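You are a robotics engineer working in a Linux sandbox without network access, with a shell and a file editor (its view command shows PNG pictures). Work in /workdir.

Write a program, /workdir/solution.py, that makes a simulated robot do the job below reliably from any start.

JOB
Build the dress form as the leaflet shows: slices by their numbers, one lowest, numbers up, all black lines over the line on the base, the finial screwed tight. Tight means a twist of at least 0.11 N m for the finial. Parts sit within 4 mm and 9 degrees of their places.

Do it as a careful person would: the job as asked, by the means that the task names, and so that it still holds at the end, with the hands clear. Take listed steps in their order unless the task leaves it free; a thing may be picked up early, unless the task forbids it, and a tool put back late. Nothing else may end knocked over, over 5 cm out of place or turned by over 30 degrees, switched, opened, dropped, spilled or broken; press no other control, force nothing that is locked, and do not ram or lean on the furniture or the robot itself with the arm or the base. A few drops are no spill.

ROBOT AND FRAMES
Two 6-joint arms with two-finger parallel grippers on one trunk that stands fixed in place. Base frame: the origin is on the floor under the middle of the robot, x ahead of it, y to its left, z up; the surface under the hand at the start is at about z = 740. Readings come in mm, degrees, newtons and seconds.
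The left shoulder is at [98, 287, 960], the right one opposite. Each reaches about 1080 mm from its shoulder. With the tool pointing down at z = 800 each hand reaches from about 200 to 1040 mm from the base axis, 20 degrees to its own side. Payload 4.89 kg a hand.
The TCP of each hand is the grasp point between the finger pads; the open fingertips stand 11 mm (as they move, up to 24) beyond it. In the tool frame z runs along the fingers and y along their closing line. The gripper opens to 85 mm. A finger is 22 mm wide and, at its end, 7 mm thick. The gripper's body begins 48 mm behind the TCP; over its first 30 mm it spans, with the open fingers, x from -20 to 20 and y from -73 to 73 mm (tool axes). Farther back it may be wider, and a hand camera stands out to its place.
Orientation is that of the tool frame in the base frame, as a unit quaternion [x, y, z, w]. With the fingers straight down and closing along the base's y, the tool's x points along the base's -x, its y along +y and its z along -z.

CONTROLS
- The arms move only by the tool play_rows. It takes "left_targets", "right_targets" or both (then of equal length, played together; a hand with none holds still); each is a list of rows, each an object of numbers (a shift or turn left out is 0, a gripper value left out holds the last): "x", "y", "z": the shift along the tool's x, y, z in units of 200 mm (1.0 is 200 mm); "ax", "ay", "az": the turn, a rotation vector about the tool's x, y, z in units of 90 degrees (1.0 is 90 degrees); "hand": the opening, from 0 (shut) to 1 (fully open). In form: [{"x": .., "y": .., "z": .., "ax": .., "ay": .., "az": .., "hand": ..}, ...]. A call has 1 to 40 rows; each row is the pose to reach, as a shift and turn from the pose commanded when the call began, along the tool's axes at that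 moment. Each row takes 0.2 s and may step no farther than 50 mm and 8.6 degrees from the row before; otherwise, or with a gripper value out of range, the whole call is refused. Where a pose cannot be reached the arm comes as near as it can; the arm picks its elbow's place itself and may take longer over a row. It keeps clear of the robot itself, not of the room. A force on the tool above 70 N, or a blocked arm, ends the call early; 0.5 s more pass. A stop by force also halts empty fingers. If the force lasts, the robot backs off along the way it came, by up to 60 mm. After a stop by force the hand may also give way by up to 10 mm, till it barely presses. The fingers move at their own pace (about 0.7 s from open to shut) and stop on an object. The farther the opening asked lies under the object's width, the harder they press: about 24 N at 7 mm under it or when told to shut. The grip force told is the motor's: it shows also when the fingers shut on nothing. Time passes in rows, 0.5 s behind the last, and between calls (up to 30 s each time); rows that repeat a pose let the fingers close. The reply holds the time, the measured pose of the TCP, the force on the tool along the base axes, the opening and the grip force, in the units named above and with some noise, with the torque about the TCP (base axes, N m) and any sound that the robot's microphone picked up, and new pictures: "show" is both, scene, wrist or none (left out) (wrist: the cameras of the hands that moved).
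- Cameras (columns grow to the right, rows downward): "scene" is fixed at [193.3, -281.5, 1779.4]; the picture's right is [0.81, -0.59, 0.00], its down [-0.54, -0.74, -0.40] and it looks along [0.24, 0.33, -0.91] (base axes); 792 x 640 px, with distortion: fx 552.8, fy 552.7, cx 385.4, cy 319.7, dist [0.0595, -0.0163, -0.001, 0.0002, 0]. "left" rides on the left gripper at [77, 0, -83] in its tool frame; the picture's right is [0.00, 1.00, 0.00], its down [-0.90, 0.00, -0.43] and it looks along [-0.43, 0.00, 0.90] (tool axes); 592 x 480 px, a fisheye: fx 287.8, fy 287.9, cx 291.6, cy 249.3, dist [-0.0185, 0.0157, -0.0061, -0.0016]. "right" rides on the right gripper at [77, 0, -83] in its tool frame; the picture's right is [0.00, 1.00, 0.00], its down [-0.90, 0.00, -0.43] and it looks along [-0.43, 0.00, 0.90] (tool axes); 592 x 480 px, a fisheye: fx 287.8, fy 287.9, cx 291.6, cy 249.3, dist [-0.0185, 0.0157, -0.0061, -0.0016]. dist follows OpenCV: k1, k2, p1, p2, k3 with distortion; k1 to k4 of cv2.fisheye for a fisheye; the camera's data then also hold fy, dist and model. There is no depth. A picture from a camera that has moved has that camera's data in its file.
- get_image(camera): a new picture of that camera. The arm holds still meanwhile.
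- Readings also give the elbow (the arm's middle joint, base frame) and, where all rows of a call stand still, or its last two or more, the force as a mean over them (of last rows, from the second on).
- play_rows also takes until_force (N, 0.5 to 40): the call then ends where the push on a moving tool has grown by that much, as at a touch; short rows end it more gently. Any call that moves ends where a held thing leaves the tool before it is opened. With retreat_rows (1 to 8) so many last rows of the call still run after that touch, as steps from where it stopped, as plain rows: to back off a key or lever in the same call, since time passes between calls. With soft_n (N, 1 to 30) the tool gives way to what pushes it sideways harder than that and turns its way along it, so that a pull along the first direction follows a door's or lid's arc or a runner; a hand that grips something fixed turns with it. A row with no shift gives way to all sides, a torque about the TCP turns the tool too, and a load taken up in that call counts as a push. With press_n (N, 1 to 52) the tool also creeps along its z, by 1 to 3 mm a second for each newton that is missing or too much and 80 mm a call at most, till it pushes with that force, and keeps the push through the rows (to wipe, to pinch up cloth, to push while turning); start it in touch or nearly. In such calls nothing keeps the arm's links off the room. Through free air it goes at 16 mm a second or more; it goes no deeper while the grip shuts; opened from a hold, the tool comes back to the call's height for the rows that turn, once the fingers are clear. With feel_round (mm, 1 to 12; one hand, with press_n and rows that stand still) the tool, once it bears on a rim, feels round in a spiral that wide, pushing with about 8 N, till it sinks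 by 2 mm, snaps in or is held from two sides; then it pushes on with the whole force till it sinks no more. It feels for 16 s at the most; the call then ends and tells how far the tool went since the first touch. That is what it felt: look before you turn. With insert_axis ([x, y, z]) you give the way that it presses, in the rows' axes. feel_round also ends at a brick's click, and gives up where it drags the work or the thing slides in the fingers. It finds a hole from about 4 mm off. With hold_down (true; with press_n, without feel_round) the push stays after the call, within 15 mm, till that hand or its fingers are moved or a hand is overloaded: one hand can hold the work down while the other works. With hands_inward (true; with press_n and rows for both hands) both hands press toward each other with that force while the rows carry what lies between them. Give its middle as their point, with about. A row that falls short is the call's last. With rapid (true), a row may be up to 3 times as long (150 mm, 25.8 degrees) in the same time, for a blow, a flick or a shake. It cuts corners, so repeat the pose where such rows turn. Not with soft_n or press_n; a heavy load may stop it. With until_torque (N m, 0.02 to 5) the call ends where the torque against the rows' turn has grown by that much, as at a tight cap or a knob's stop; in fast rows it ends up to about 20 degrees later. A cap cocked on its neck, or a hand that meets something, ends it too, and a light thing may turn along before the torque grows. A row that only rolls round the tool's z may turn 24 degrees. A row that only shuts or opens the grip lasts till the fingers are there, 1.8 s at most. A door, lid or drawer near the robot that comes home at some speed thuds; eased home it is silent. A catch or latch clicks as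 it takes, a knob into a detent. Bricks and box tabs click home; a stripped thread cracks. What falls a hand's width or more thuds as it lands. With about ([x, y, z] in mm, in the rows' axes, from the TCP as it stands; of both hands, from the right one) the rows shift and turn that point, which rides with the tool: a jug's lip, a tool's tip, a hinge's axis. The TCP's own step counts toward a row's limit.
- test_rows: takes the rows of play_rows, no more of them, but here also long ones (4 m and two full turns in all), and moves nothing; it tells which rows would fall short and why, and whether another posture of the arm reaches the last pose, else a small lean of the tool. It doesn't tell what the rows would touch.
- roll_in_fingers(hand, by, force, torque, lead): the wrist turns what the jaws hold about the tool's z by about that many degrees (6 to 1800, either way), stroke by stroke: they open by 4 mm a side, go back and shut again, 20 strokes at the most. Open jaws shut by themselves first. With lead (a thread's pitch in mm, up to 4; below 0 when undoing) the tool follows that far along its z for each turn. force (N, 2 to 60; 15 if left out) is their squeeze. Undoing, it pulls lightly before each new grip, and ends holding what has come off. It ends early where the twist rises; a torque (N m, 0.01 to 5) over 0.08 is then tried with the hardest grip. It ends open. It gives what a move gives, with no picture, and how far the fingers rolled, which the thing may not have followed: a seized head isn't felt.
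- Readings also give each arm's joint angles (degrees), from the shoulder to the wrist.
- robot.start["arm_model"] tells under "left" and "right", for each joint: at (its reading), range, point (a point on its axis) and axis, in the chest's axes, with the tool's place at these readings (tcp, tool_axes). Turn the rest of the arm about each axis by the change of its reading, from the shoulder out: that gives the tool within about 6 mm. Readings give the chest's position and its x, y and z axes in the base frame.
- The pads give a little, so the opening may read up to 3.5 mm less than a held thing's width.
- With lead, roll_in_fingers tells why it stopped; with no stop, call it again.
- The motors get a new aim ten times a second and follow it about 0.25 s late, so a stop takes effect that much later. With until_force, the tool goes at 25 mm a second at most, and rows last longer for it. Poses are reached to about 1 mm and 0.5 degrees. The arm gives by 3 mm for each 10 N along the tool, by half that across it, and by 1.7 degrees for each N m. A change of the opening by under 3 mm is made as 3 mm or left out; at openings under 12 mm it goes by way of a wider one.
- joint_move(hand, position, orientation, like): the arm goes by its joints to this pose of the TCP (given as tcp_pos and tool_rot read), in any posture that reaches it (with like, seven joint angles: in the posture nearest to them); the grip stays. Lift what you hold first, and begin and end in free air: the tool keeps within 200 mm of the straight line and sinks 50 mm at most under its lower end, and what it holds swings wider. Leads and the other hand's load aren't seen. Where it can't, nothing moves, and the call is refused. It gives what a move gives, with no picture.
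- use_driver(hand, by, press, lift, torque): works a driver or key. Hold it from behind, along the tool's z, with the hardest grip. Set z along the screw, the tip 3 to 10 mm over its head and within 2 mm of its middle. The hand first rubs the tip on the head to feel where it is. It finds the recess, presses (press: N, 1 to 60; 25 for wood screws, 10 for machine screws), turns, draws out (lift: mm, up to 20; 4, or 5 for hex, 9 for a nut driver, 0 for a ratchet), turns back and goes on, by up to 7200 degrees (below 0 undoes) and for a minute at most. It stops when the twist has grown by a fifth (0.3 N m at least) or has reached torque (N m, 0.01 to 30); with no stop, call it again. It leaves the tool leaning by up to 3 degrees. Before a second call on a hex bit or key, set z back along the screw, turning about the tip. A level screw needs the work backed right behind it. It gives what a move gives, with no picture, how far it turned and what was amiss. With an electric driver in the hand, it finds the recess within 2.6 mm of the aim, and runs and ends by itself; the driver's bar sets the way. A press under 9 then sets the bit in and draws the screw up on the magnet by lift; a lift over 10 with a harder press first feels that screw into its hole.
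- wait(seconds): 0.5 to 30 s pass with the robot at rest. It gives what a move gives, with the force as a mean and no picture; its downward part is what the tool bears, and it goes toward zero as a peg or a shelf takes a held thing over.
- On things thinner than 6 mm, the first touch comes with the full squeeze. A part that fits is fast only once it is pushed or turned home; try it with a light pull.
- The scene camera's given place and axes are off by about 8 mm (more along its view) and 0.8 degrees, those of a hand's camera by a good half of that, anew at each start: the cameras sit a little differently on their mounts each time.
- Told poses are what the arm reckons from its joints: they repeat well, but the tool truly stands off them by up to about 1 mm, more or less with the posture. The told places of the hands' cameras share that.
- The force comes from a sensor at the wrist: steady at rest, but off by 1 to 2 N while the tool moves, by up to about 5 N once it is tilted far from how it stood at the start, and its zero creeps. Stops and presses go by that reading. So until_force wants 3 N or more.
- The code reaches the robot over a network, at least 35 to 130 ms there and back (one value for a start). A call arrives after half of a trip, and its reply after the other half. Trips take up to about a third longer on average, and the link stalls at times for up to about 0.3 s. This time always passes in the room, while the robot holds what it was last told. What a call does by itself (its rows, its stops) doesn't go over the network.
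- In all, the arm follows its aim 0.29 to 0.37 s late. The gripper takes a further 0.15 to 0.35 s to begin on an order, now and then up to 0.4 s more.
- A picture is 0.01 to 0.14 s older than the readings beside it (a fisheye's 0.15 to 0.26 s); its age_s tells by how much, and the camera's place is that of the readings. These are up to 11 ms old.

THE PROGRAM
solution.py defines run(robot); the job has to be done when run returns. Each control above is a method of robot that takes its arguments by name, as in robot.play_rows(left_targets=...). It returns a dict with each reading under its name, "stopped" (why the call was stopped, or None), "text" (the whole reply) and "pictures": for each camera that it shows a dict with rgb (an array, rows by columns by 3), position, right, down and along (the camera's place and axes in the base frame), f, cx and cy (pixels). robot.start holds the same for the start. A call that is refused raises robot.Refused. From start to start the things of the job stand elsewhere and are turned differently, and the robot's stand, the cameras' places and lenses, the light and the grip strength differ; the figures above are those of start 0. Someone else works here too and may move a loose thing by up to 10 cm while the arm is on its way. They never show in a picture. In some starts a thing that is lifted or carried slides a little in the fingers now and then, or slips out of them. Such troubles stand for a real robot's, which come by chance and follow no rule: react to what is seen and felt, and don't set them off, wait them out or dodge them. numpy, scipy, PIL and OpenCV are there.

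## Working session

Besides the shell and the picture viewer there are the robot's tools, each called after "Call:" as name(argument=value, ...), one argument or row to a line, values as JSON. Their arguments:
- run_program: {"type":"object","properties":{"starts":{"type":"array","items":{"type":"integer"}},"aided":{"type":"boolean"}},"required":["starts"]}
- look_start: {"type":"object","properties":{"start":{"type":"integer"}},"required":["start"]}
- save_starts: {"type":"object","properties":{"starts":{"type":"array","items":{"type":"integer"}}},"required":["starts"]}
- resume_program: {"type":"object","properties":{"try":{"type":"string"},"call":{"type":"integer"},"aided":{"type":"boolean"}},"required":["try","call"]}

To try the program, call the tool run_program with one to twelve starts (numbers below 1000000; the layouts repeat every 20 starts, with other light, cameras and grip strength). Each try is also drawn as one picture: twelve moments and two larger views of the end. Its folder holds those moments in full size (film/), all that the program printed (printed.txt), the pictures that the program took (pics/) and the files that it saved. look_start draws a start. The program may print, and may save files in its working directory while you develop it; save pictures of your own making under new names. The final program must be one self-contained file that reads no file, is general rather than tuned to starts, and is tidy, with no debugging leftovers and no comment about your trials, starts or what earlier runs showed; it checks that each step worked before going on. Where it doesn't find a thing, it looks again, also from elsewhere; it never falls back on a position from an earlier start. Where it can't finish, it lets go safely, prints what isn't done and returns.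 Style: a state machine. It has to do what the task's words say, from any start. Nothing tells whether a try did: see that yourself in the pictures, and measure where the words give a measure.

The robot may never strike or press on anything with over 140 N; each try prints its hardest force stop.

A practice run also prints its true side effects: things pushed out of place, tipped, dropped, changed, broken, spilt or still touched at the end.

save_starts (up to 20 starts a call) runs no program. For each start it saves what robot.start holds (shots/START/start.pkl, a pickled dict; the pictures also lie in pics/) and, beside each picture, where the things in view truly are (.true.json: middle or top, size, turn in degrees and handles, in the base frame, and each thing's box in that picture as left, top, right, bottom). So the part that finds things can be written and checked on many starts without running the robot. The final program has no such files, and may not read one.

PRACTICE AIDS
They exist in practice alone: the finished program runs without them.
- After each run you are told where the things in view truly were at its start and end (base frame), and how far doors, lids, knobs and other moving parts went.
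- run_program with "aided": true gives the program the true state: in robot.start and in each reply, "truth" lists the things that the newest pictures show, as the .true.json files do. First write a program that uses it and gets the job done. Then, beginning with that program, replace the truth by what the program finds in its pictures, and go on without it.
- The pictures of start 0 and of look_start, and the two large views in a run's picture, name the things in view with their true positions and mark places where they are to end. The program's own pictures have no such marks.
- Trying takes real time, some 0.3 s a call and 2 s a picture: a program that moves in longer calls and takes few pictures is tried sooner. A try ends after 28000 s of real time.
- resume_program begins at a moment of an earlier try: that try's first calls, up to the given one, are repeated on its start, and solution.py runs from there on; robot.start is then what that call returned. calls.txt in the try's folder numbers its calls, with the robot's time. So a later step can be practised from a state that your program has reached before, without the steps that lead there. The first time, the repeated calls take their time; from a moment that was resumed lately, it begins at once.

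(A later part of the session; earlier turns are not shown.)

```bash
cd /workdir; cat src/33_plan.py src/35_surroundings.py src/36_finding.py src/38_room.py
```

```text
# ----------------------------------------------------------------------------- the table from above

def best_views(views, point, count):
    """The pictures that show a place from nearest and most steeply."""
    around = point + np.array([[0, 0, 0], [15, 0, 0], [-15, 0, 0], [0, 15, 0], [0, -15, 0]])
    seeing = [view for view in views if view.sees(view.project(around)).all()]
    return sorted(seeing, key=lambda view: -(view.eye - point)[2] / np.linalg.norm(view.eye - point) ** 2.5)[:count]


class Plan:
    """A map of the table from straight above, blended from several pictures."""

    def __init__(self, views, centre, half, step=1.0):
        self.grid, self.step = level_grid(centre, half, step), step
        total, weights = np.zeros(self.grid.shape, np.float32), np.zeros(self.grid.shape[:2], np.float32)
        for view in views:
            tones, valid = view.plan(self.grid)
            sight = np.float32(view.eye) - self.grid
            steep = sight[..., 2] / np.linalg.norm(sight, axis=2)
            inset = cv2.distanceTransform((valid & (steep > 0.55)).astype(np.uint8), cv2.DIST_L2, 3)
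            weight = np.minimum(inset / (25 / step), 1) ** 2 * steep ** 12 * (300 / sight[..., 2]) ** 2
            total += tones * weight[..., None]
            weights += weight
        self.valid = weights > 1e-5
        self.tones = total / np.maximum(weights, 1e-9)[..., None]
        self.tones[~self.valid] = 5.0
        self.red, self.yellow = self.tones[..., 0] - self.tones[..., 1], self.tones[..., 1] - self.tones[..., 2]

    def blurred(self, image, size):
        return cv2.GaussianBlur(image, (0, 0), size / self.step)

    def disc(self, diameter):
        return cv2.getStructuringElement(cv2.MORPH_ELLIPSE, (int(diameter / self.step) | 1,) * 2)

    def tinted(self, tint):
        if tint == "brown":
            return self.blurred(self.red - 0.55 * self.yellow, 1.5) > 0.085
        return (self.blurred(self.yellow, 1.5) > 0.52) & (self.blurred(self.red, 1.5) > 0.08)

    def blobs(self, mask, thinnest):
        """Middle, area and long direction of each patch of a mask."""
        mask = cv2.morphologyEx(mask.astype(np.uint8), cv2.MORPH_CLOSE, self.disc(7))
        outlines = cv2.findContours(mask, cv2.RETR_EXTERNAL, cv2.CHAIN_APPROX_SIMPLE)[0]
        mask = cv2.morphologyEx(cv2.drawContours(mask, outlines, -1, 1, -1), cv2.MORPH_OPEN, self.disc(thinnest))
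        count, labels = cv2.connectedComponents(mask)
        for label in range(1, count):
            points = self.grid[labels == label].astype(float)
            longest = np.linalg.eigh(np.cov(points[:, :2].T))[1][:, 1]
            yield points.mean(0), len(points) * self.step ** 2, azimuth(longest)

    def peaks(self, score, least, apart):
        """Cells where a score is highest within its surroundings, best first."""
        score = np.where(cv2.erode(self.valid.astype(np.uint8), self.disc(20)) > 0, score, 0).astype(np.float32)
        cells = np.argwhere((score >= cv2.dilate(score, self.disc(2 * apart))) & (score > least))
        return sorted(map(tuple, cells), key=lambda cell: -score[cell])

    def small_things(self):
        """Places where edges run in all directions, as round a small part and unlike along a rim."""
        dx, dy = (cv2.Sobel(self.tones, -1, *order) / (8 * self.step) for order in ((1, 0), (0, 1)))
        size = np.sqrt((dx * dx + dy * dy).sum(2, keepdims=True)) + 0.03
        xx, yy, xy = (self.blurred((product / size ** 2).sum(2), 7) for product in (dx * dx, dy * dy, dx * dy))
        weaker = (xx + yy) / 2 - np.hypot((xx - yy) / 2, xy)
        return [self.grid[cell].astype(float) for cell in self.peaks(weaker, 0.03, 20)]

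    def bores(self):
        """Places where a dark hole shows in a light ring."""
        radius = np.linalg.norm(level_grid((0, 0, 0), 12, self.step), axis=2)
        hole, ring = np.float32(radius < 5.5), np.float32((radius > 8) & (radius < 11.5))
        blue = self.tones[..., 2]
        darker = [cv2.filter2D(blue, -1, half / half.sum() - hole / hole.sum())
                  for half in (np.triu(ring), np.tril(ring), np.triu(ring)[::-1], np.tril(ring)[::-1])]
        return [self.grid[cell].astype(float) for cell in self.peaks(np.min(darker, axis=0), 0.05, 15)]

    def labels(self):
        """Poses at which the pattern on top of a slice shows: slot, white label and black line."""
        image = self.tones[..., 1:].mean(2)
        image -= self.blurred(image, 6)
        spots = level_grid((0, 0, 0), 27, self.step)
        kinds = list(product((1, 12), range(0, 360, 15)))
        best, choice = np.zeros_like(image), np.zeros(image.shape, int)
        for index, (number, yaw) in enumerate(kinds):
            x, y, (x0, x1, y0, y1) = spots @ heading(yaw), spots @ heading(yaw + 90), label_box(number)
            label = (x > x0) & (x < x1) & (y > y0) & (y < y1)
            digits = (np.abs(x - (x0 + x1) / 2) < 0.22 * (x1 - x0)) & (np.abs(y) < 0.7 * y1)
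            slot = (np.abs(x) < SLOT_LENGTH / 2) & (np.abs(y) < SLOT_WIDTH / 2)
            line = (np.abs(x) < 1.5) & (y < -5) & (y > -y1 - 9)
            pattern = np.float32(0.5 * label - 0.6 * digits - 0.6 * slot - line)
            pattern = self.blurred(pattern, 0.9) - self.blurred(pattern, 6)
            score = cv2.filter2D(image, -1, pattern / np.linalg.norm(pattern))
            choice[score > best] = index
            best = np.maximum(best, score)
        best /= np.sqrt(cv2.filter2D(image ** 2, -1, np.float32(self.disc(44))) + 1.5 / self.step ** 2)
        return [pose(self.grid[cell], turn(UP, kinds[choice[cell]][1])) for cell in self.peaks(best, 0.3, 20)]


# ----------------------------------------------------------------------------- finding the base and its surroundings

MAT_HEIGHT = 8.0
MAT_HALF = np.array([160.0, 150.0, MAT_HEIGHT])
LEAFLET_WIDTH, LEAFLET_LENGTH = 420.0, 300.0


def find_base(views, table):
    """Where the base stands, as a pose without its turn, or None."""
    plan = Plan(views, (600, 0, table + 12), (450, 650), 2.5)
    radius = np.linalg.norm(level_grid((0, 0, 0), 80, plan.step), axis=2)
    disc, rim = np.float32(radius < BASE.radius - 4), np.float32((radius > BASE.radius + 4) & (radius < 80))
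    score = cv2.filter2D(np.float32(plan.tinted("brown")), -1, disc / disc.sum() - rim / rim.sum())
    cells = plan.peaks(score, 0.5, 60)
    if not cells:
        return None
    T = pose((*plan.grid[cells[0]][:2], table))
    return fit(BASE, T, best_views(views, T[:3, 3], 6), (10, 6, 3, 2, 1), (20, 20, 0.01, 0.01, 0.01, 0.01))[0]


def find_line(base, views):
    """The direction of the dark line between two white ones on the base, and how well it shows."""
    angles, radii = np.arange(0, 360, 0.5), np.arange(26, 52, 2.0)
    out = np.array([heading(a) for a in angles])[:, None]
    middle = base[:3, 3] + out * radii[:, None] + np.interp(radii, *BASE.rings[:0:-1, 1::-1].T)[:, None] * UP
    score, count = np.zeros(len(angles)), np.zeros(len(angles))
    for view in views:
        tones, valid = view.plan(np.stack([middle + np.cross(UP, out) * side for side in (-8, -3.5, 0, 3.5, 8)]))
        blue, valid = tones[..., 2], valid.all(0)
        stripes = np.minimum(blue[1] - (blue[0] + blue[2]) / 2, blue[3] - (blue[4] + blue[2]) / 2)
        score += (stripes * valid).sum(1)
        count += valid.sum(1)
    score /= count + len(radii) / 2
    return float(angles[score.argmax()]), float(score.max())


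def find_wall(views, base):
    """The y at which the table's wood gives way to the wall on the right."""
    plan = Plan(views, base[:3, 3] + (-30, -600, 0), (200, 250), 2.5)
    yellow = np.ma.masked_array(plan.blurred(plan.yellow, 3), cv2.erode(np.uint8(plan.valid), plan.disc(20)) == 0)
    step = np.ma.median(yellow[:, 8:] - yellow[:, :-8], axis=0).filled(0)
    step[(~yellow.mask[:, :-8]).mean(0) < 0.3] = 0
    return float(plan.grid[0, np.argmax(step > 0.5 * step.max()) + 10, 1])


def find_mats(views, base):
    """Poses of the two grey mats."""
    plan = Plan(views, base[:3, 3] + (-60, 0, MAT_HEIGHT), (260, 580), 4.0)
    grey = np.clip((np.percentile(plan.yellow[plan.valid], 50) - 0.12 - plan.yellow) / 0.1, -1, 1) * plan.valid
    grey = np.float32(np.where(plan.tones.mean(2) > np.log(225), -1, grey))
    spots, yaws = level_grid((0, 0, 0), 220, plan.step), np.arange(-90, 90, 3)
    scores = np.array([cv2.filter2D(grey, -1, np.float32((np.abs(spots @ turn(UP, yaw)) < MAT_HALF).all(2)),
                                    borderType=cv2.BORDER_CONSTANT) for yaw in yaws])
    felt = Shape([(0, 0.1), (0.1, 0.1)], box_mark(-156, 156, -146, 146, MAT_HEIGHT, -1))
    poses = [pose((*plan.grid[cell][:2], base[2, 3]), turn(UP, yaws[scores[:, cell[0], cell[1]].argmax()]))
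             for cell in plan.peaks(scores.max(0), 1200, 250)[:2]]
    return [fit(felt, T, best_views(views, T[:3, 3], 5), (12, 6, 3, 2), (20, 20, 0.01, 0.01, 0.01, 5))[0] for T in poses]


def raised_spots(views):
    """Places of marks that two views show alike."""
    sift = cv2.SIFT_create(900)
    features = [sift.detectAndCompute(cv2.cvtColor(view.rgb, cv2.COLOR_RGB2GRAY), 1 - view.hidden) for view in views]
    spots = [np.zeros((0, 3))]
    for (a, (keys_a, marks_a)), (b, (keys_b, marks_b)) in combinations(zip(views, features), 2):
        if min(len(keys_a), len(keys_b)) < 10:
            continue
        found = [m for m, n in cv2.BFMatcher().knnMatch(marks_a, marks_b, k=2) if m.distance < 0.7 * n.distance]
        if found:
            u = a.rays([keys_a[m.queryIdx].pt for m in found]) @ a.T[:3, :3].T
            v = b.rays([keys_b[m.trainIdx].pt for m in found]) @ b.T[:3, :3].T
            normal, line = np.cross(u, v), b.eye - a.eye
            depth = (np.cross(line, v) * normal).sum(1) / ((normal ** 2).sum(1) + 1e-9)
            good = (np.abs(unit(normal) @ line) < 2) & (np.linalg.norm(normal, axis=1) > 0.15) & (depth > 80)
            spots.append((a.eye + u * depth[:, None])[good])
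    return np.concatenate(spots)


def find_leaflet(views, base):
    """Pose of the middle of the leaflet's foot, with x up its slope and z out of its face, or None."""
    spots = raised_spots(views)
    offsets = spots - base[:3, 3]
    spots = spots[(offsets[:, 0] > 80) & (offsets[:, 0] < 500) & (offsets[:, 2] > 20) & (offsets[:, 2] < 330)]
    if len(spots) < 20:
        return None
    corners = spots[np.random.default_rng(0).integers(len(spots), size=(3, 600))]
    normals = unit(np.cross(corners[1] - corners[0], corners[2] - corners[0]))
    on_plane = np.abs(normals @ spots.T - (normals * corners[0]).sum(1)[:, None]) < 4
    votes = on_plane.sum(1) * (np.abs(normals[:, 0]) > 0.5)
    if votes.max() < 15:
        return None
    spots = spots[on_plane[votes.argmax()]]
    normal = np.linalg.svd(spots - spots.mean(0), full_matrices=False)[2][2]
    normal *= -np.sign(normal[0])
    across = unit(np.cross(normal, UP))
    slope = np.cross(across, normal)
    foot = spots.mean(0) - slope * (spots.mean(0)[2] - base[2, 3]) / slope[2]
    T = pose(foot, np.column_stack([slope, across, normal]))
    sheet = apply(T, level_grid((70, 0, 0), (55, LEAFLET_WIDTH), 3.0))
    seen = [np.ma.masked_array(tones[..., 1] - tones[..., 2], ~valid) for tones, valid in (v.plan(sheet) for v in views)]
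    yellow = np.ma.median(np.ma.concatenate(seen), axis=0).filled(0.25)
    width = int(LEAFLET_WIDTH / 3)
    middle = (np.convolve(yellow, np.ones(width), "valid").argmin() + width / 2) * 3 - LEAFLET_WIDTH
    return T @ pose((0, middle, 0))


# ----------------------------------------------------------------------------- finding parts

LEVEL = (8, 8, 0.01, 0.01, 0.01, 8)  # the spread of a fit in which a thing stays level and at its height
TINTS = {"ball": "brown", "column": "brown", "plate": "brown", "finial": "brown", "dish": "brass", "cap": "brass"}


def is_slice(name):
    return name.startswith("slice")


def is_keyed(name):
    return name == "plate" or is_slice(name)


def tilt(T):
    return angle_between(T[:3, 2], UP)


def is_level(T):
    return tilt(T) < 0.1


STROKES = {  # the digits' pen strokes in tenths of a millimetre, as x y pairs
    "0": [(0, 52, -22, 40, -31, 0, -22, -40, 0, -52, 22, -40, 31, 0, 22, 40, 0, 52)],
    "1": [(-30, 31, 5, 53, 5, -51), (-30, -51, 36, -51)],
    "2": [(-29, 32, -20, 48, 0, 53, 20, 47, 29, 28, 20, 6, -15, -23, -31, -51, 33, -51)],
    "3": [(-29, 34, -18, 49, 2, 53, 22, 46, 28, 28, 18, 9, -5, 3, 20, -4, 31, -25, 22, -45, 0, -51, -21, -46, -31, -32)],
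    "4": [(21, -52, 21, 53, 12, 53, -38, -20, -38, -26, 40, -26)],
    "5": [(28, 51, -25, 51, -29, 0, 0, 11, 23, 4, 33, -20, 24, -44, 0, -52, -21, -47, -31, -34)],
    "6": [(25, 39, 15, 50, 0, 52, -21, 40, -30, 0, -22, -39, 0, -50, 22, -42, 30, -20, 22, 1, 3, 8, -26, -7)],
    "7": [(-32, 51, 32, 51, 2, 0, -12, -52)],
    "8": [(0, 3, -22, 11, -28, 30, -19, 48, 0, 53, 19, 48, 28, 30, 22, 11, -23, -6, -31, -26, -22, -46, 0, -52, 22, -46,
           31, -26, 23, -6, 0, 3)],
    "9": [(-25, -39, -15, -50, 0, -52, 21, -40, 30, 0, 22, 39, 0, 50, -22, 42, -30, 20, -22, -1, -3, -8, 26, 7)],
    ".": [(0, -43, 0, -47)],
}


@lru_cache(maxsize=None)
def label_picture(number):
    """A number as it stands on its label, in cells of half a millimetre."""
    text = f"{number}." if number in (6, 9) else str(number)
    size, places = (0.73, (-35, 35)) if number > 9 else (1.0, (-23, 47) if "." in text else (0,))
    ink = np.zeros((160, 180), np.uint8)
    for sign, place in zip(text, places):
        lines = [np.int32(np.reshape(stroke, (-1, 2)) * [size, -size] + [90 + place, 80]) for stroke in STROKES[sign]]
        cv2.polylines(ink, lines, False, 255, int(21 * size))
    return -cv2.GaussianBlur(cv2.resize(np.float32(ink), (36, 32), interpolation=cv2.INTER_AREA), (0, 0), 1.1)


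def read_label(number, T, views):
    """How well the label of a slice at this pose shows the number (a correlation)."""
    x0, x1, y0, y1 = label_box(number)
    scale = (x1 - x0) / 17.25
    xs, ys = (x0 + x1) / 2 + (np.arange(32) - 15.5) * scale / 2, (13.5 - np.arange(28)) * scale / 2
    cells = apply(T, np.stack(np.broadcast_arrays(xs[None], ys[:, None], SLICE_HEIGHT), -1))
    seen = sum(np.exp(view.plan(cells)[0].mean(2)) for view in views)
    return float(cv2.matchTemplate(label_picture(number), np.float32(seen), cv2.TM_CCOEFF_NORMED).max())


def shows_number(name, T, view):
    """Whether a slice's own number is the one that reads best on its label."""
    readings = {f"slice {number}": read_label(number, T, [view]) for number in range(1, 13)}
    note('reads', round(readings[name], 2), round(max(v for k, v in readings.items() if k != name), 2))  #DEV
    return readings[name] > max(0.5, max(readings.values()) - 0.03)


def find_slices(plan, views, room, known):
    """Likely (score, name, pose) of each slice whose label shows in the plan."""
    faces = [Shape([(SLICE_HEIGHT - 0.1, 0.1), (SLICE_HEIGHT, 0.1)], SHAPES[name].marks) for name in ("slice 1", "slice 12")]
    choices = []
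    for top in [top for top in plan.labels() if room.holds(top[:3, 3]) and not covered(top[:3, 3], known)][:26]:
        near = best_views(views, top[:3, 3], 4)
        guesses = [shifted(T, (top[:3, 3] - apply(T, SLICE_HEIGHT * UP)) * (1, 1, 0))
                   for T in room.rests(SHAPES["slice 4"], top)]
        T, quality = max((fit(face, T, near, (3.5, 2, 1, 1), (5, 5, 5, 8, 8, 8)) for face, T in product(faces, guesses)),
                         key=lambda result: result[1])
        if quality < 0.2:
            continue
        readings = {number: read_label(number, T, near[:2]) for number in range(1, 13)}
        for number in sorted(readings, key=readings.get)[-3:]:
            if readings[number] > max(0.5, max(readings.values()) - 0.12):
                placed, quality = fit(SHAPES[f"slice {number}"], T, near, (2, 1, 1))
                if quality > 0.25:
                    choices.append((read_label(number, placed, near[:2]) + quality, f"slice {number}", placed))
    return choices


def ways_to_lie(name, direction):
    """Rotations in which a part may lie, each with a handicap for being unusual."""
    over = turn([1, 0, 0], 180)
    yaws = range(0, 360, 30)
    if is_slice(name):
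        return [(turn(UP, yaw) @ over, 0.05) for yaw in yaws]
    ways = [(turn(UP, direction), 0.0)]
    if name in ("dish", "column", "plate", "cap"):
        ways.append((turn(UP, direction) @ over, 0.08))
    if name in ("ball", "column", "neck", "finial"):
        side = {"ball": 72, "finial": 77}.get(name, 90)
        ways += [(turn(heading(yaw), side), 0.03) for yaw in yaws[:6 if name == "neck" else 12]]
    return ways


def fit_anyhow(name, spot, direction, views, room):
    """The score and pose of a part near a spot, however it lies."""
    shape = SHAPES[name]
    tries = [(*fit(shape, T, views[:3], (6, 3), (8, 8, 1, 4, 4, 10)), handicap)
             for R, handicap in ways_to_lie(name, direction) for T in room.rests(shape, pose(spot - R @ shape.middle, R))]
    tries = [(*refit(name, T, views, room), handicap) for T, _, handicap in sorted(tries, key=lambda t: t[2] - t[1])[:4]]
    return max(((quality - handicap - 0.04 * max(0, abs(room.height_over(shape, T)) - 2), T)
                for T, quality, handicap in tries), key=lambda result: result[0])


def levelled(shape, T, room):
    """The pose in which a shape comes to rest when it is put upright over the same place."""
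    middle, R = apply(T, shape.middle), swing(T[:3, 2], UP) @ T[:3, :3]
    return room.rests(shape, pose(middle - R @ shape.middle, R))[0]


def refit(name, T, views, room, reaches=(3, 2, 1, 1)):
    """Fit a loose part anew from about its pose; where it can lie level and nearly does, it is taken as level."""
    shape = SHAPES[name]
    T, quality = fit(shape, T, views, reaches, (8, 8, 3, 5, 5, 8))
    level = levelled(shape, T, room)
    if tilt(T) < 12 and is_level(level):
        level, level_quality = fit(shape, level, views, (3, 2, 1, 1), LEVEL)
        if level_quality > quality * (0.6 if tilt(T) < 4 else 0.85):
            return pose(level[:3, 3], turn(UP, azimuth(level[:, 0]))), level_quality
    return T, quality


def has_gone(name, view, room):
    """Whether a picture shows a loose part's place plainly, and the part isn't there."""
    shape, T = SHAPES[name], room.loose[name]
    middle = apply(T, shape.middle)
    sight = np.linspace(middle, view.eye, 40)[2:]
    if (np.linalg.norm(view.eye - middle) > 280 or unit(view.eye - middle)[2] < 0.6
            or view.sees(view.project(apply(T, shape.wall))).mean() < 0.95 or room.clearance(sight, 12.0, [name]) < 0):
        return False
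    note('  nb', name, round(fit(shape, T, [view], (3, 2, 1), (2, 2, 1, 2, 2, 2))[1], 2))  #DEV
    return fit(shape, T, [view], (3, 2, 1), (2, 2, 1, 2, 2, 2))[1] < 0.14


def covered(point, things):
    """Whether a place of the table lies under or at the edge of one of these (shape, pose) pairs."""
    column = point + np.arange(-20, 30, 4)[:, None] * UP
    return any(shape.distance(apply(inverse(T), column)).min() < 6 for shape, T in things)


def find_parts(names, views, room, centre, half):
    """Look for the named parts in an area of the table; returns the poses of those found."""
    plan = Plan(views, (*centre[:2], room.table + 17), half)
    known, found = room.things(without=names), {}

    def take(choices):
        for _, name, T in sorted(choices, key=lambda choice: -choice[0]):
            middle = apply(T, SHAPES[name].middle)
            if name not in found and not covered(middle, known):
                known.append((SHAPES[name], T))
                if name in names:
                    found[name] = refit(name, T, best_views(views, middle, 5), room)[0]

    def tried(name, spot, direction=0):
        near = best_views(views, spot, 5)
        if near and name not in found and room.holds(spot) and not covered(spot, known):
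            score, T = fit_anyhow(name, spot, direction, near, room)
            note('try', name, spot, round(score, 2), round(tilt(T)))  #DEV
            if score > 0.25:
                yield score, name, T

    def unexplained(spots, count):
        return [spot for spot in spots if room.holds(spot) and not covered(spot, known)][:count]

    if any(map(is_slice, names)):
        take(find_slices(plan, views, room, known))
    for tint in ("brown", "brass"):
        take([choice for spot, area, direction in plan.blobs(plan.tinted(tint), 13) for name in names
              if TINTS.get(name) == tint and 0.35 < area / SHAPES[name].footprint < 1.8
              for choice in tried(name, spot, direction)])
    if "neck" in names:
        take([choice for spot in unexplained(plan.bores(), 5) for choice in tried("neck", spot)])
    if len(names) - len(found) <= 3:
        take([choice for spot in unexplained(plan.small_things(), 6) for name in names
              for direction in ((0, 45, 90, 135) if name == "plate" else (0,)) for choice in tried(name, spot, direction)])
    return found


# ----------------------------------------------------------------------------- the room

class Room:
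    """What is known of the table and of the things on it."""

    def __init__(self, camera):
        self.table = 740.0
        self.camera = np.array(camera, float)  # the fixed camera, which the arms keep away from
        self.base = self.leaflet = self.wall = None
        self.mats = []
        self.loose = {}  # poses of the parts on the table
        self.built = {}  # poses of the parts on the rod, in the base's frame

    def things(self, without=()):
        """(shape, pose) of everything that stands on the table."""
        things = [(SHAPES[name], T) for name, T in self.loose.items() if name not in without]
        if self.base is not None and "form" not in without:
            things += [(BASE, self.base), (ROD, self.base)]
            things += [(SHAPES[name], self.base @ T) for name, T in self.built.items()]
        return things

    def unbuilt(self):
        return [name for name in SHAPES if name not in self.built]

    def missing(self):
        return [name for name in self.unbuilt() if name not in self.loose]

    def next_seat(self):
        """The height on the rod at which the next part comes to rest."""
        return BASE_TOP + sum(DISH_FLOOR if name == "dish" else SHAPES[name].height for name in self.built)

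    def off_mats(self, points):
        """How far points lie outside the mats, seen from above; below zero over one."""
        beyond = [(np.abs(apply(inverse(T), points)[..., :2]) - MAT_HALF[:2]).max(-1) for T in self.mats]
        return np.min(beyond + [np.full(np.shape(points)[:-1], 999.0)], axis=0)

    def off_leaflet(self, points):
        """How far points lie from the leaflet and its prop; while it is unknown, from all behind the base."""
        if self.base is None:
            return points[..., 2] - self.table - ROD_TOP
        if self.leaflet is None:
            return np.maximum(self.base[0, 3] + 100 - points[..., 0], points[..., 2] - self.table - ROD_TOP)
        local = apply(inverse(self.leaflet), points)
        top = apply(self.leaflet, (LEAFLET_LENGTH, 0, 0))[2]
        return np.max([local[..., 2], np.abs(local[..., 1]) - LEAFLET_WIDTH / 2, points[..., 2] - top], axis=0)

    def holds(self, spot):
        """Whether a loose part could lie at this spot."""
        ahead, aside = spot[:2] - self.base[:2, 3]
        return -275 < ahead < 330 and self.wall < spot[1] and aside < 640 and self.off_leaflet(spot) > 0

    def height_over(self, shape, T, margin=0.0):
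        """How high a shape hangs over the table or the mats, these grown by a margin."""
        points = apply(T, shape.wall)
        return float((points[..., 2] - self.table - MAT_HEIGHT * (self.off_mats(points) < margin)).min())

    def rests(self, shape, T):
        """Poses over the same place in which a shape would rest: as it is turned, or leaning on a mat's edge."""
        middle = apply(T, shape.middle)
        beyond = self.off_mats(middle)
        level = shifted(T, -self.height_over(shape, T, -2 if beyond > 3 else 3) * UP)
        if not -5 < beyond < shape.radius + 3:
            return [level]
        outward = self.off_mats(middle + 2 * np.eye(3)) - self.off_mats(middle - 2 * np.eye(3))
        leaning = [pose(middle, turn(np.cross(UP, outward), a)) @ pose(-middle) @ T for a in range(3, 40, 3)]
        leaning = min((shifted(L, -self.height_over(shape, L) * UP) for L in leaning),
                      key=lambda L: apply(L, shape.middle)[2])
        perched = beyond > 3 and self.height_over(shape, level, -99) > 1
        return [leaning] if perched else [level, leaning]

    def clearance(self, points, radii=0.0, without=()):
        """The least room between these spheres and everything but the table top and the mats."""
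        gaps = [(self.off_leaflet(points) - radii).min() - 4, (np.linalg.norm(points - self.camera, axis=1) - radii).min() - 70]
        if self.wall is not None:
            gaps.append((points[:, 1] - self.wall - radii).min() - 10)
        for shape, T in self.things(without):
            near = np.linalg.norm(points - apply(T, shape.middle), axis=1) - radii < shape.radius + shape.height / 2 + 40
            if near.any():
                gaps.append((shape.distance(apply(inverse(T), points)) - radii)[near].min())
        return float(min(gaps))
```

```bash
cd /workdir; cat src/40_kinematics.py src/42_gripper.py src/44_hand.py src/46_planning.py; cat dev_tail.py mk.sh head_dev.py
```

```text
# ----------------------------------------------------------------------------- arm kinematics

class Kinematics:
    """Closed-form model of one arm with its elbow up and its wrist as it stands at the start.

    The arms mirror each other, so the left one is solved as the right one in a mirrored room.
    """

    def __init__(self, side, start):
        model = start["arm_model"][side]
        points = np.array(model["point"]) + start["chest position"]
        self.mirror = np.array([1.0, -1.0 if side == "left" else 1.0, 1.0])
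        self.root = points[0] * self.mirror
        across = np.array(model["axis"][1])
        self.offset = abs((points[5] - points[0]) @ across)
        self.upper = float(np.linalg.norm(np.cross(points[3] - points[0], across)))
        self.fore = float(np.linalg.norm(points[4] - points[3]))
        self.link = abs((points[6] - points[5]) @ model["axis"][5])
        self.reach = float(np.linalg.norm(np.cross(np.array(model["tcp"]) + start["chest position"] - points[5],
                                                   model["axis"][5])))
        self.limits = np.delete(np.array(model["range"]), 2, axis=0)

    def solve(self, T):
        """Joint angles and the corners of the arm from shoulder to wrist, or None out of reach."""
        x, z = T[:3, 0] * self.mirror, T[:3, 2] * self.mirror
        wrist = T[:3, 3] * self.mirror - self.reach * z
        d = wrist - self.root
        if np.hypot(d[0], d[1]) < self.offset + 60:
            return None
        q1 = azimuth(d) - np.degrees(np.arcsin(self.offset / np.hypot(d[0], d[1])))
        out, across = heading(q1), heading(q1 + 90)
        axis = unit(np.cross(z, across))
        knuckle = wrist - self.link * axis
        end = knuckle - self.offset * across
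        span = np.linalg.norm(end - self.root)
        cosine = (span ** 2 - self.upper ** 2 - self.fore ** 2) / (2 * self.upper * self.fore)
        if abs(cosine) >= 1:
            return None
        q3 = np.arccos(cosine)
        q2 = (np.arctan2((end - self.root) @ out, end[2] - self.root[2])
              - np.arctan2(self.fore * np.sin(q3), self.upper + self.fore * cosine))
        elbow = self.root + self.upper * (np.sin(q2) * out + np.cos(q2) * UP)
        q4 = np.degrees(q2 + q3 - np.arctan2(-axis[2], axis @ out))
        q5 = angle_between(z, across)
        q6 = np.degrees(np.arctan2(np.cross(-axis, x) @ z, -axis @ x))
        joints = np.array([q1, np.degrees(q2), np.degrees(q3), q4, q5, q6])
        shoulder = self.offset * across
        corners = np.array([self.root + shoulder, elbow + shoulder, elbow, end, knuckle, wrist])
        return joints, corners * self.mirror

    def slack(self, joints):
        """Degrees left before a joint's end, a stretched elbow or a straight wrist."""
        ends = np.minimum(joints - self.limits[:, 0], self.limits[:, 1] - joints).min()
        return float(min(ends, joints[2] - 15, joints[4] - 12, 165 - joints[4]))

    def between(self, A, B, share):
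        """The pose part way from A to B, rolling the way round that the last joint allows."""
        za, zb = A[:3, 2], B[:3, 2]
        bend = Rotation.from_matrix(swing(za, zb)).as_rotvec()
        T = pose(A[:3, 3] + share * (B[:3, 3] - A[:3, 3]), Rotation.from_rotvec(bend * share).as_matrix() @ A[:3, :3])
        rest = (swing(za, zb) @ A[:3, :3]).T @ B[:3, :3]
        roll = azimuth(rest[:, 0])
        first, last, unrolled = self.solve(A), self.solve(B), self.solve(pose(B[:3, 3], swing(za, zb) @ A[:3, :3]))
        if first and last and unrolled:
            carried = first[0][5] + wrapped(unrolled[0][5] - first[0][5])
            roll += 360 * round(((last[0][5] - carried) * self.mirror[1] - roll) / 360)
        return T @ pose(rotation=turn(UP, roll * share))


# ----------------------------------------------------------------------------- the gripper (tool frame, mm)

FULL_OPENING = 85.0
PAD_HALF_WIDTH = 11.0
SQUEEZE = 5.0  # the jaws shut only this far under a part's width, as the slices are soft


def fingertip(width):
    """How far the fingertips stand beyond the TCP at this opening."""
    return np.sqrt(57.0 ** 2 - ((width - 11.8) / 2) ** 2) - 32.7


def prism(x0, x1, corners, spacing=11.0):
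    """Points on the edges of a polygon in y and z that is drawn out along x."""
    corners = np.array(corners, float)
    rim = np.concatenate([np.linspace(a, b, int(np.linalg.norm(b - a) / spacing) + 1, endpoint=False)
                          for a, b in zip(corners, np.roll(corners, -1, 0))])
    return np.array([(x, y, z) for x in np.linspace(x0, x1, int((x1 - x0) / 18) + 2) for y, z in rim])


@lru_cache(maxsize=None)
def gripper_pieces(width):
    """Convex pieces of the gripper at an opening: two fingers, two linkages, palm, rear box and camera."""
    tip, y = fingertip(width), width / 2
    finger = prism(-PAD_HALF_WIDTH, PAD_HALF_WIDTH, [(y, tip), (y + 7, tip), (y + 13, tip - 6), (y + 13, tip - 38),
                                                     (y, tip - 38)])
    linkage = prism(-18, 18, [(y, tip - 38), (y + 31, tip - 44), (68, -78), (64, -92), (8, -80)], 16)
    other = np.array([1, -1, 1])
    return (finger, finger * other, linkage, linkage * other,
            prism(-15, 15, [(-22, -48), (22, -48), (40, -80), (-40, -80)], 16),
            prism(-55, -29, [(-22, -82), (22, -82), (22, -118), (-22, -118)], 16),
            prism(58, 94, [(-17, -84), (17, -84), (17, -113), (-17, -113)], 18))


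# ----------------------------------------------------------------------------- moving a hand

class Trouble(Exception):
    """A move did not go as it was meant to."""


class Hand:
    """One arm with its gripper and camera."""

    def __init__(self, robot, side):
        self.robot, self.side = robot, side
        self.arm = Kinematics(side, robot.start)
        self.mount = np.eye(4)
        self.home = pose((340, 440, 1220) if side == "left" else (340, -320, 1220), tool_axes(180, 0))
        self.read(robot.start)
        self.aim, self.opening = self.T, FULL_OPENING
        self.part = self.hold = None  # the name of what it holds, and its pose in the tool's frame

    def read(self, reply):
        self.reply = reply
        self.T = pose(reply[f"{self.side}_tcp_pos"], Rotation.from_quat(reply[f"{self.side}_tool_rot"]).as_matrix())
        self.force = np.array(reply.get(f"{self.side}_mean force", reply[f"{self.side}_force"]))
        self.width, self.squeeze = reply[f"{self.side}_grip_width"], reply[f"{self.side}_finger_force"]

    def row(self, T):
        step = inverse(self.aim) @ T
        values = [*step[:3, 3] / 200, *Rotation.from_matrix(step[:3, :3]).as_rotvec(degrees=True) / 90]
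        return dict(zip(("x", "y", "z", "ax", "ay", "az", "hand"), map(float, values + [self.opening / FULL_OPENING])))

    def call(self, poses, **options):
        """Play one call's rows; returns why it was stopped, or None."""
        self.read(self.robot.play_rows(**{f"{self.side}_targets": [self.row(T) for T in poses]}, **options))
        stopped, run = self.reply["stopped"], unit(poses[-1][:3, 3] - self.aim[:3, 3])
        if "press_n" in options:
            self.aim = pose(self.T[:3, 3], poses[-1][:3, :3])
        elif not stopped:
            self.aim = poses[-1]
        elif "row's line" in stopped:
            self.aim = shifted(self.aim, run * ((self.T[:3, 3] - self.aim[:3, 3]) @ run))
        else:
            self.aim = self.T
        note(self.side[0], len(poses), options or '', self.aim[:3, 3], 'err', vec(self.T @ pose(rotation=self.aim[:3, :3].T)) - [*self.aim[:3, 3], 0, 0, 0], 'F', self.force, 'w', self.width, self.squeeze, 't', self.reply['clock'], stopped and stopped[:90] or '', ' '.join(l for l in self.reply['text'].split('\n') if 'short' in l or 'sound' in l or 'went' in l))  #DEV
        return stopped

    def steps(self, A, B, pace):
        """Poses from A to B, a row apart, easing in and out."""
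        shares = np.linspace(0, 1, 13)
        fine = [self.arm.between(A, B, share) for share in shares]
        rows = np.cumsum([0] + [max(mm / 44, degrees / 7.6, 1e-6) / pace for mm, degrees in map(gap, fine, fine[1:])])
        for count in range(1, 400):
            speeds = np.minimum(1, 0.34 * np.minimum(np.arange(count) + 1.5, np.arange(count)[::-1] + 0.6))
            if speeds.sum() >= rows[-1]:
                break
        return [self.arm.between(A, B, share) for share in np.interp(np.cumsum(speeds) / speeds.sum(), rows / rows[-1], shares)]

    def move(self, *goals, pace=1.0):
        """Go through free air by way of these poses."""
        poses = [T for A, B in zip((self.aim,) + goals, goals) for T in self.steps(A, B, pace)] + [goals[-1]]
        while poses:
            count = next((k for k, T in enumerate(poses[:40]) if gap(self.aim, T)[1] > 170), 40)
            stopped, poses = self.call(poses[:count]), poses[count:]
            if stopped:
                raise Trouble(stopped)
        mm, degrees = gap(self.aim, self.T)
        if mm > 4 or degrees > 2:
            self.aim = self.T
            raise Trouble("the arm fell short")
        self.aim = self.arm.between(self.aim, self.T, 0.3)

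    def feel(self, goal, force, stride=5.0):
        """Go straight toward a pose, this many mm a row, until a push of this force is met; tells whether it was."""
        count = int(np.clip(np.ceil(gap(self.aim, goal)[0] / stride), 1, 39))
        stopped = self.call([self.arm.between(self.aim, goal, (k + 1) / count) for k in range(count)], until_force=force)
        if stopped and "row's line" not in stopped:
            raise Trouble(stopped)
        return bool(stopped)

    def set_opening(self, opening):
        self.opening = float(np.clip(opening, 0, FULL_OPENING))
        self.call([self.aim])

    def feel_for_hole(self):
        """Press down lightly and feel round until the held part sinks over the rod."""
        stopped = self.call([self.aim], press_n=5, feel_round=3, insert_axis=(-self.aim[2, :3]).tolist())
        if stopped and "left the tool" in stopped:
            raise Trouble(stopped)

    def shut(self, width, soft):
        """Shut the fingers on a part of this width, a soft one in two steps; tells whether they hold it steadily."""
        if soft:
            self.set_opening(width + 1.5)
        self.set_opening(width - SQUEEZE)
        for _ in range(5):
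            before = self.width
            if not self.call([self.aim] * 2) and abs(self.width - before) < 0.5:
                return self.squeeze > 1 and width - 8 < self.width < width + 4
        return False

    def let_go(self, opening):
        self.part = None
        self.set_opening(opening)

    def look(self):
        """A picture from this hand, with its own fingers marked."""
        view = View(self.robot.get_image(camera=self.side)["pictures"][self.side])
        view.T = view.told @ self.mount
        for piece in gripper_pieces(round(self.width))[:5]:
            view.hide(apply(self.T, piece))
        view.hidden = cv2.dilate(view.hidden, np.ones((7, 7)))
        return view


def viewpoint(target, toward, lean, distance):
    """The tool pose from which a hand's camera has a target well in view."""
    R = tool_axes(toward, lean)
    return pose(target - R @ (np.array([77, 0, -83]) + distance * np.array([-0.34, 0, 0.94])), R)


# ----------------------------------------------------------------------------- planning

THREADING_LEAN = 55.0  # at this lean of the tool the rod passes between the fingers and clears the camera
HOVER = 45.0
GRIPS = {  # height of the grip on each part, and how far the pads reach below it
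    "ball": (14, 10), "dish": (8, 6), "column": (22, 10), "plate": (5, 3.5), "neck": (7, 5.5), "cap": (4, 2.5),
    "finial": (18.5, 10), **{f"slice {number}": (6, 4.5) for number in range(1, 13)}}
PAD = level_grid((0, -19, 0), (PAD_HALF_WIDTH, 19), 0.5).reshape(-1, 3)[:, [0, 2, 1]]

# hold: the part's pose in the tool's frame; rest: how the part is turned when set down, or None if it is to be threaded
Grasp = namedtuple("Grasp", "hand hold opening rest")


@lru_cache(maxsize=None)
def grip_span(name):
    """A part's width between the pads, and the point in the middle between them."""
    height, reach = GRIPS[name]
    z, _, half, shift, _ = SHAPES[name].rings.T
    levels = np.linspace(height - reach, min(height + 15, z[-1]), 30)
    low, high = np.interp(levels, z, shift - half).min(), np.interp(levels, z, shift + half).max()
    return high - low, np.array([0, (low + high) / 2, height])


def hold_for(name, R, down, reach):
    """A part's pose in a tool that is turned by R against it, with the pads reaching this far down past the grip."""
    width, point = grip_span(name)
    depths = PAD @ unit((down @ R) * (1, 0, 1))
    spot = PAD[np.abs(depths - depths.max() + reach) < 0.4].mean(0) + fingertip(width) * UP
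    return inverse(pose(point - R @ spot, R))


def threading_hold(name, direction):
    """The hold for putting a part on the rod: from the side, but the finial from above."""
    return hold_for(name, tool_axes(direction, 0 if name == "finial" else THREADING_LEAN), -UP, GRIPS[name][1])


def turns_of(name):
    """The directions, in a part's frame, from which it can be taken."""
    return (0, 180) if is_keyed(name) else range(0, 360, 20)


class Planner:
    """Chooses grasps, places and routes that keep an arm clear of the room and of the other, parked arm."""

    def __init__(self, room, hands):
        self.room, self.hands = room, hands
        corners = [np.vstack([hand.arm.solve(hand.home)[1], hand.home[:3, 3]]) for hand in hands]
        self.parked = [np.linspace(line[:-1], line[1:], 5).reshape(-1, 3) for line in corners]

    @staticmethod
    def links(hand, T):
        """The joint angles at a pose, and centres and radii of spheres round the arm; None out of reach."""
        solution = hand.arm.solve(T)
        if solution is None or hand.arm.slack(solution[0]) < 4:
            return None
        joints, (shoulder, upper, elbow, end, knuckle, wrist) = solution
        runs = [(shoulder, upper, 7, 62), (elbow, end, 7, 52), (end, knuckle, 3, 60), (wrist, wrist, 1, 58),
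                (wrist, apply(T, -115 * UP), 4, 42)]
        return (joints, np.concatenate([np.linspace(a, b, count) for a, b, count, _ in runs]),
                np.concatenate([np.full(count, radius) for *_, count, radius in runs]))

    def clearance(self, hand, T, opening, without=(), hold=None):
        """The least room round an arm at a pose; below zero where it collides or cannot be.

        The things named in without don't count; with a hold, the first of them is carried in the hand.
        """
        links, room = self.links(hand, T), self.room
        if links is None:
            return -99.0
        _, centres, radii = links
        gripper = apply(T, np.concatenate(gripper_pieces(round(opening))))
        if (gripper[:, 2] - MAT_HEIGHT * (room.off_mats(gripper) < 2)).min() < room.table + 0.9:
            return -1.0
        carried = [] if hold is None else [apply(T @ hold, SHAPES[without[0]].wall[:, ::4]).reshape(-1, 3)]
< truncated lines 296-297 >
... np.zeros(len(points) - len(radii))])
        others = self.parked[self.hands[0] is hand]
        outer, outer_radii = points[14::4], radii[14::4]
        own = np.concatenate([centres[:10], np.linspace(centres[0] - 250 * UP, centres[0], 4)])
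        return min(room.clearance(points, radii, without),
                   (centres[:, 2] - radii[:len(centres)]).min() - room.table - MAT_HEIGHT,
                   (np.maximum(points[:, 0] - 175, points[:, 2] - 790) - radii)[7:].min(),
                   (cdist(points[:len(centres)], others).min(1) - radii[:len(centres)]).min() - 90,
                   (cdist(outer, others).min(1) - outer_radii).min() - 90,
                   (cdist(outer[1:], own).min(1) - outer_radii[1:]).min() - 70)

    def leg_is_clear(self, hand, A, B, *outfit):
        ends = [self.clearance(hand, T, *outfit) for T in (A, B)]
        mm, degrees = gap(A, B)
        count = int(max(mm / 14, degrees / 4)) + 2
        before, most = hand.arm.solve(A), 5 if degrees < 1 and abs(A[2, 3] - B[2, 3]) > 0.95 * mm else 14
        for share in np.arange(1, count + 1) / count:
            T = hand.arm.between(A, B, share)
            needed = min(most, ends[0] + 0.1 * share * mm, max(ends[1], 2) + 0.1 * (1 - share) * mm) - 1.5
            if self.clearance(hand, T, *outfit) < needed:
                return False
            now = hand.arm.solve(T)
            if now is None or (before is not None and np.abs(now[0] - before[0]).max() > 30):
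                return False
            before = now
        return True

    def route(self, hand, start, goal, opening, without=(), hold=None):
        """Poses by way of which a hand gets to a goal, or None."""
        if self.clearance(hand, goal, opening, without, hold) < 1:
            return None

        def raised(T, height):
            return shifted(T, max(0, self.room.table + height - T[2, 3]) * UP)

        ways = [[]] + [[raised(T, height) for T in ends] for height in (130, 220, 350)
                       for ends in ((goal,), (start,), (start, goal))]
        for x, y, lift in product((500, 650), (200, 0, 350), (350, 0)):
            middle = pose((x, y * hand.arm.mirror[1] * -1, self.room.table + 380), tool_axes(180, 0))
            ways.append([raised(start, lift), middle, raised(goal, lift)])
        back = start @ pose(-70 * UP)
        ways += [[back], [back, raised(back, 350)], [back, raised(back, 350), raised(goal, 350)]]
        for way in ways:
            poses = [start] + [T for T in way if min(max(gap(T, start)), max(gap(T, goal))) > 1] + [goal]
            if all(self.leg_is_clear(hand, A, B, opening, without, hold) for A, B in zip(poses, poses[1:])):
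                return poses[1:]
        return None

    def pick_room(self, hand, name, T, hold):
        """The room for taking a part that lies at T, and the opening to come with."""
        tool, width, best = T @ inverse(hold), grip_span(name)[0], (-99.0, FULL_OPENING)
        closed = self.clearance(hand, tool, width, [name])
        for spare in (22, 11) if closed > 0 else ():
            opening = min(width + spare, FULL_OPENING)
            room = min([closed] + [self.clearance(hand, shifted(tool, lift * UP), opening, [name]) for lift in (0, 20, HOVER)])
            best = max(best, (min(room, spare), opening))
        return best

    def threading_room(self, hand, name, hold, seat):
        """The room for taking a held part down the rod, looking at the rod first and leaving afterwards."""
        width = grip_span(name)[0]
        tools = [self.room.base @ pose(z * UP) @ seat @ inverse(hold) for z in np.linspace(self.room.next_seat(), ROD_TOP + 12, 4)]
        tools += [tools[0] @ pose(-70 * UP), behind(name, tools[-1])]
        joints = [hand.arm.solve(T) for T in tools]
        if any(solution is None for solution in joints) or np.ptp([solution[0][5] for solution in joints]) > 90:
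            return -99.0
        slack = min(hand.arm.slack(solution[0]) for solution in joints)
        return min([2 * slack] + [self.clearance(hand, T, min(width + 14, FULL_OPENING), ["form", name]) for T in tools])

    def rated_seats(self, hand, name, hold):
        """(room, turn on the rod) of the ways to thread a part so held, roomiest first."""
        yaws = (0,) if is_slice(name) else (0, 180) if is_keyed(name) else range(0, 360, 20)
        seats = [pose(rotation=turn(UP, yaw)) for yaw in yaws]
        rated = [(self.threading_room(hand, name, hold, seat), seat) for seat in seats]
        return sorted((entry for entry in rated if entry[0] > 6), key=lambda entry: -entry[0])

    def seats(self, hand, name, hold):
        """Turns on the rod for a held part: roomy ones that need little turning of the hand first."""
        def cost(entry):
            return gap(hand.aim, self.room.base @ entry[1] @ inverse(hold))[1] / 12 - min(entry[0], 45)
        return [seat for _, seat in sorted(self.rated_seats(hand, name, hold), key=cost)]

    def direct_grasps(self, name, T, needed=4):
        """Grasps on a part that lies level at T with which it can be threaded, best first."""
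        grasps = []
        for hand, direction in product(self.hands, turns_of(name)):
            hold = threading_hold(name, direction)
            pick, opening = self.pick_room(hand, name, T, hold)
            if pick > needed:
                rated = self.rated_seats(hand, name, hold) if is_keyed(name) else [(30, None)]
                if rated:
                    score = min(pick, 16) + min(rated[0][0], 30) / 3 - self.effort(hand, T @ inverse(hold))
                    grasps.append((score, Grasp(hand, hold, opening, None)))
        return [grasp for _, grasp in sorted(grasps, key=lambda entry: -entry[0])]

    @staticmethod
    def effort(hand, T):
        """A small cost for reaching across to the other side and for coming near a joint's end."""
        return max(0, T[1, 3] * hand.arm.mirror[1]) / 30 + max(0, 25 - hand.arm.slack(hand.arm.solve(T)[0])) / 5

    def righting_grasps(self, name, T):
        """Grasps on a part, however it lies, for setting it down elsewhere, upright if that can be; best first."""
        grasps, down = [], -T[2, :3]
        for hand, direction, lean in product(self.hands, turns_of(name), (0, 15, -15, 30, -30, 45, 60)):
            jaws = heading(direction - 90)
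            if abs(jaws @ down) > 0.45:
                continue
            z = turn(jaws, lean) @ unit(down - jaws * (jaws @ down))
            R = np.column_stack([np.cross(jaws, z), jaws, z])
            left = leftover_tilt(R)
            rest = turn(jaws, -left)
            if abs(left) > (20 if tilt(T) < 130 else 95 if name == "column" else 75):
                left, rest = 120, T[:3, :3]
            for reach in np.arange(GRIPS[name][1] if tilt(T) < 60 else min(9, SHAPES[name].height / 2 - 1.5), 0, -2)[:4]:
                hold = hold_for(name, R, down, reach)
                pick, opening = self.pick_room(hand, name, T, hold)
                gripper = apply(inverse(hold), np.concatenate(gripper_pieces(round(grip_span(name)[0]))))
                if pick > 2 and (gripper @ rest[2]).min() > (SHAPES[name].wall @ rest[2]).min() + 0.5:
                    cost = abs(left) / 2 + abs(lean) / 15 + 12 * abs(jaws @ down) + self.effort(hand, T @ inverse(hold))
                    grasps.append((min(pick, 16) + 2 * min(reach, 6) - cost, Grasp(hand, hold, opening, rest)))
                    break
        return [grasp for _, grasp in sorted(grasps, key=lambda entry: -entry[0])]

    def free_spots(self, name):
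        """Level places with room for a part, those in front of the base first."""
        room, radius = self.room, SHAPES[name].radius
        spots = level_grid(room.base[:3, 3] + (-60, 0, 0), (150, 400), 25.0).reshape(-1, 3).astype(float)
        spots = spots[np.abs(room.off_mats(spots)) > radius + 18]
        spots[:, 2] += MAT_HEIGHT * (room.off_mats(spots) < 0)
        spots = sorted(spots, key=lambda spot: np.linalg.norm(spot - room.base[:3, 3] + (140, 0, 0)))
        return (spot for spot in spots if room.clearance(spot[None] + 6 * UP, np.array([radius]), [name]) > 25)

    def places(self, hand, name, hold, rest, onward):
        """Poses at which a held part can be set down; with onward, only those that suit its next step."""
        shape, opening = SHAPES[name], min(grip_span(name)[0] + 16, FULL_OPENING)
        for needed, spot in ((needed, spot) for needed in (14, 5) for spot in islice(self.free_spots(name), 40)):
            options = []
            for yaw in range(0, 360, 30):
                T = pose(spot, turn(UP, yaw) @ rest)
                T = shifted(T, -self.room.height_over(shape, T) * UP)
                tool = T @ inverse(hold)
                if min(self.clearance(hand, shifted(tool, lift * UP), opening, [name]) for lift in (1, HOVER)) > needed:
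                    options.append((self.effort(hand, tool) + gap(hand.aim, tool)[1] / 60, yaw, T))
            for _, _, T in sorted(options, key=lambda option: option[:2]):
                if not onward or self.leads_on(name, T, needed):
                    yield T

    def leads_on(self, name, T, needed):
        """Whether a part set down at T can be threaded from there or, if it lies on its side, be raised further."""
        if tilt(T) > 45:
            return any(grasp.rest[2, 2] > T[2, 2] + 0.2 for grasp in self.righting_grasps(name, T)[:3])
        level = levelled(SHAPES[name], T, self.room)
        return self.workable(name, level, self.direct_grasps(name, level, needed)[:3]) is not None

    def first_in_reach(self, hand, name, hold, start, goals):
        return next((goal for goal in islice(goals, 5)
                     if self.route(hand, start, goal[1], grip_span(name)[0], [name], hold)), None)

    def place_for(self, hand, name, hold, rest, start, onward=True):
        """Where a part so held can be set down, and the tool's pose over that place; or None."""
        goals = ((T, shifted(T @ inverse(hold), HOVER * UP)) for T in self.places(hand, name, hold, rest, onward))
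        return self.first_in_reach(hand, name, hold, start, goals)

    def seat_for(self, hand, name, hold, start):
        """How a part so held can be turned on the rod, and the tool's pose for looking at the rod first; or None."""
        top = self.room.base @ pose((ROD_TOP + 10) * UP)
        goals = ((seat, behind(name, top @ seat @ inverse(hold))) for seat in self.seats(hand, name, hold))
        return self.first_in_reach(hand, name, hold, start, goals)

    def workable(self, name, T, grasps):
        """The first of these grasps for which there are routes to the part and onward with it, or None."""
        for grasp in grasps:
            hand, hold, opening, rest = grasp
            over = shifted(T @ inverse(hold), HOVER * UP)
            if self.route(hand, hand.home, over, opening, [name]) and (
                    self.seat_for(hand, name, hold, over) if rest is None else self.place_for(hand, name, hold, rest, over)):
                return grasp
        return None

    def best_grasp(self, name, T):
        """For threading if the part lies well, else for setting it down where it does; None if it can't be taken."""
        direct = self.workable(name, T, self.direct_grasps(name, T)[:6]) if is_level(T) else None
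        return direct or self.workable(name, T, self.righting_grasps(name, T)[:12])


def leftover_tilt(R):
    """How far a part still leans, about the jaws, when a tool turned by R against it leans as far as the table allows."""
    lean = np.degrees(np.arctan2(R[2, 0], -R[2, 2]))
    if -56 <= lean <= 62:
        return float(min(lean + 36, 0))
    return float(min(wrapped(lean - 62), wrapped(lean + 48), key=abs))


def behind(name, T):
    """The pose from which a tool that is to be at T sees the rod past the part it holds."""
    return shifted(T, -(SHAPES[name].radius + 40) * unit(T[:3, 0] * (1, 1, 0)))


import os
np.set_printoptions(precision=2, suppress=True, linewidth=200)
_log = open('log.txt', 'w'); _n = [0]; _t0 = time.time()
def note(*a):
    print(*a, file=_log); _log.flush()
def vec(T): return np.concatenate([T[:3, 3], Rotation.from_matrix(T[:3, :3]).as_rotvec(degrees=True)])
def snap(tag, v, things, T, mm=45, size=300):
    c = apply(T, (0, 0, 6)); uv = v.project(c); k = size / 2 / (mm / np.linalg.norm(c - v.eye) * v.focal[0])
    rgb = v.rgb[:, :, ::-1].copy(); rgb[v.hidden > 0, 2] = np.maximum(rgb[v.hidden > 0, 2], 70)
    im = cv2.warpAffine(rgb, np.array([[k, 0, size / 2 - uv[0] * k], [0, k, size / 2 - uv[1] * k]]), (size, size), flags=cv2.INTER_CUBIC)
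    im = (255 * (im / 255.) ** 0.7).astype(np.uint8)
    for sh, P in things:
        for p in (v.project(apply(P, sh.edges(apply(inverse(P), v.eye))[0])) - uv) * k + size / 2:
            cv2.circle(im, (int(p[0] * 16), int(p[1] * 16)), 12, (0, 255, 0), -1, cv2.LINE_AA, 4)
    _n[0] += 1; cv2.imwrite(f"s{_n[0]:03d}_{tag.replace(' ', '_')}.jpg", im)
    pickle.dump(({k: x for k, x in v.__dict__.items() if k != 'tones'}, T), open(f"s{_n[0]:03d}.pkl", 'wb'))
    note('   snap', _n[0])
def keep_room(job):
    _n[0] += 1
    pickle.dump((job.room.__dict__, [h.mount for h in job.hands], [{k: x for k, x in v.__dict__.items() if k != 'tones'} for v in job.views[:18]]), open(f'room{_n[0]:03d}.pkl', 'wb'))
RESUME = None
def dev_state(job, state, keep=False):
    clock = max(h.reply['clock'] for h in job.hands)
    if not keep: note(f"== {job.name} {state.__name__} {clock} cpu {time.process_time():.0f}")
    if keep or state.__name__ == 'plan':
        hands = [{k: getattr(h, k) for k in ('mount', 'aim', 'opening', 'part', 'hold')} for h in job.hands]
        grasp = job.grasp and (job.hands.index(job.grasp.hand), *job.grasp[1:])
        pickle.dump((job.room.__dict__, hands, job.hands.index(job.hand), grasp, job.seat, job.last_seen, state.__name__), open(f"state_{clock}.pkl", 'wb'))
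def dev_resume(job):
    if RESUME:
        clock = job.robot.start['clock']; import glob
        f = min(glob.glob(f'/workdir/runs/{RESUME}/state_*.pkl'), key=lambda f: abs(float(f.split('state_')[1][:-4]) - clock)); note('resume', f, clock)
        room, hands, k, grasp, job.seat, job.last_seen, state = pickle.load(open(f, 'rb'))
        job.room.__dict__.update(room); job.hand = job.hands[k]; job.grasp = grasp and Grasp(job.hands[grasp[0]], *grasp[1:])
        for h, d in zip(job.hands, hands): h.__dict__.update(d)
        return getattr(job, state)
#!/bin/sh
# dev build: ./mk.sh [extra.py]
cat head_dev.py src/*.py dev_tail.py $1 > solution.py; python3 -m py_compile solution.py
from collections import Counter, namedtuple
from contextlib import suppress
from functools import cached_property, lru_cache, partial
from itertools import chain, combinations, islice, product

import cv2
import numpy as np
from scipy.spatial.distance import cdist
from scipy.spatial.transform import Rotation

import pickle, time  #DEV
```

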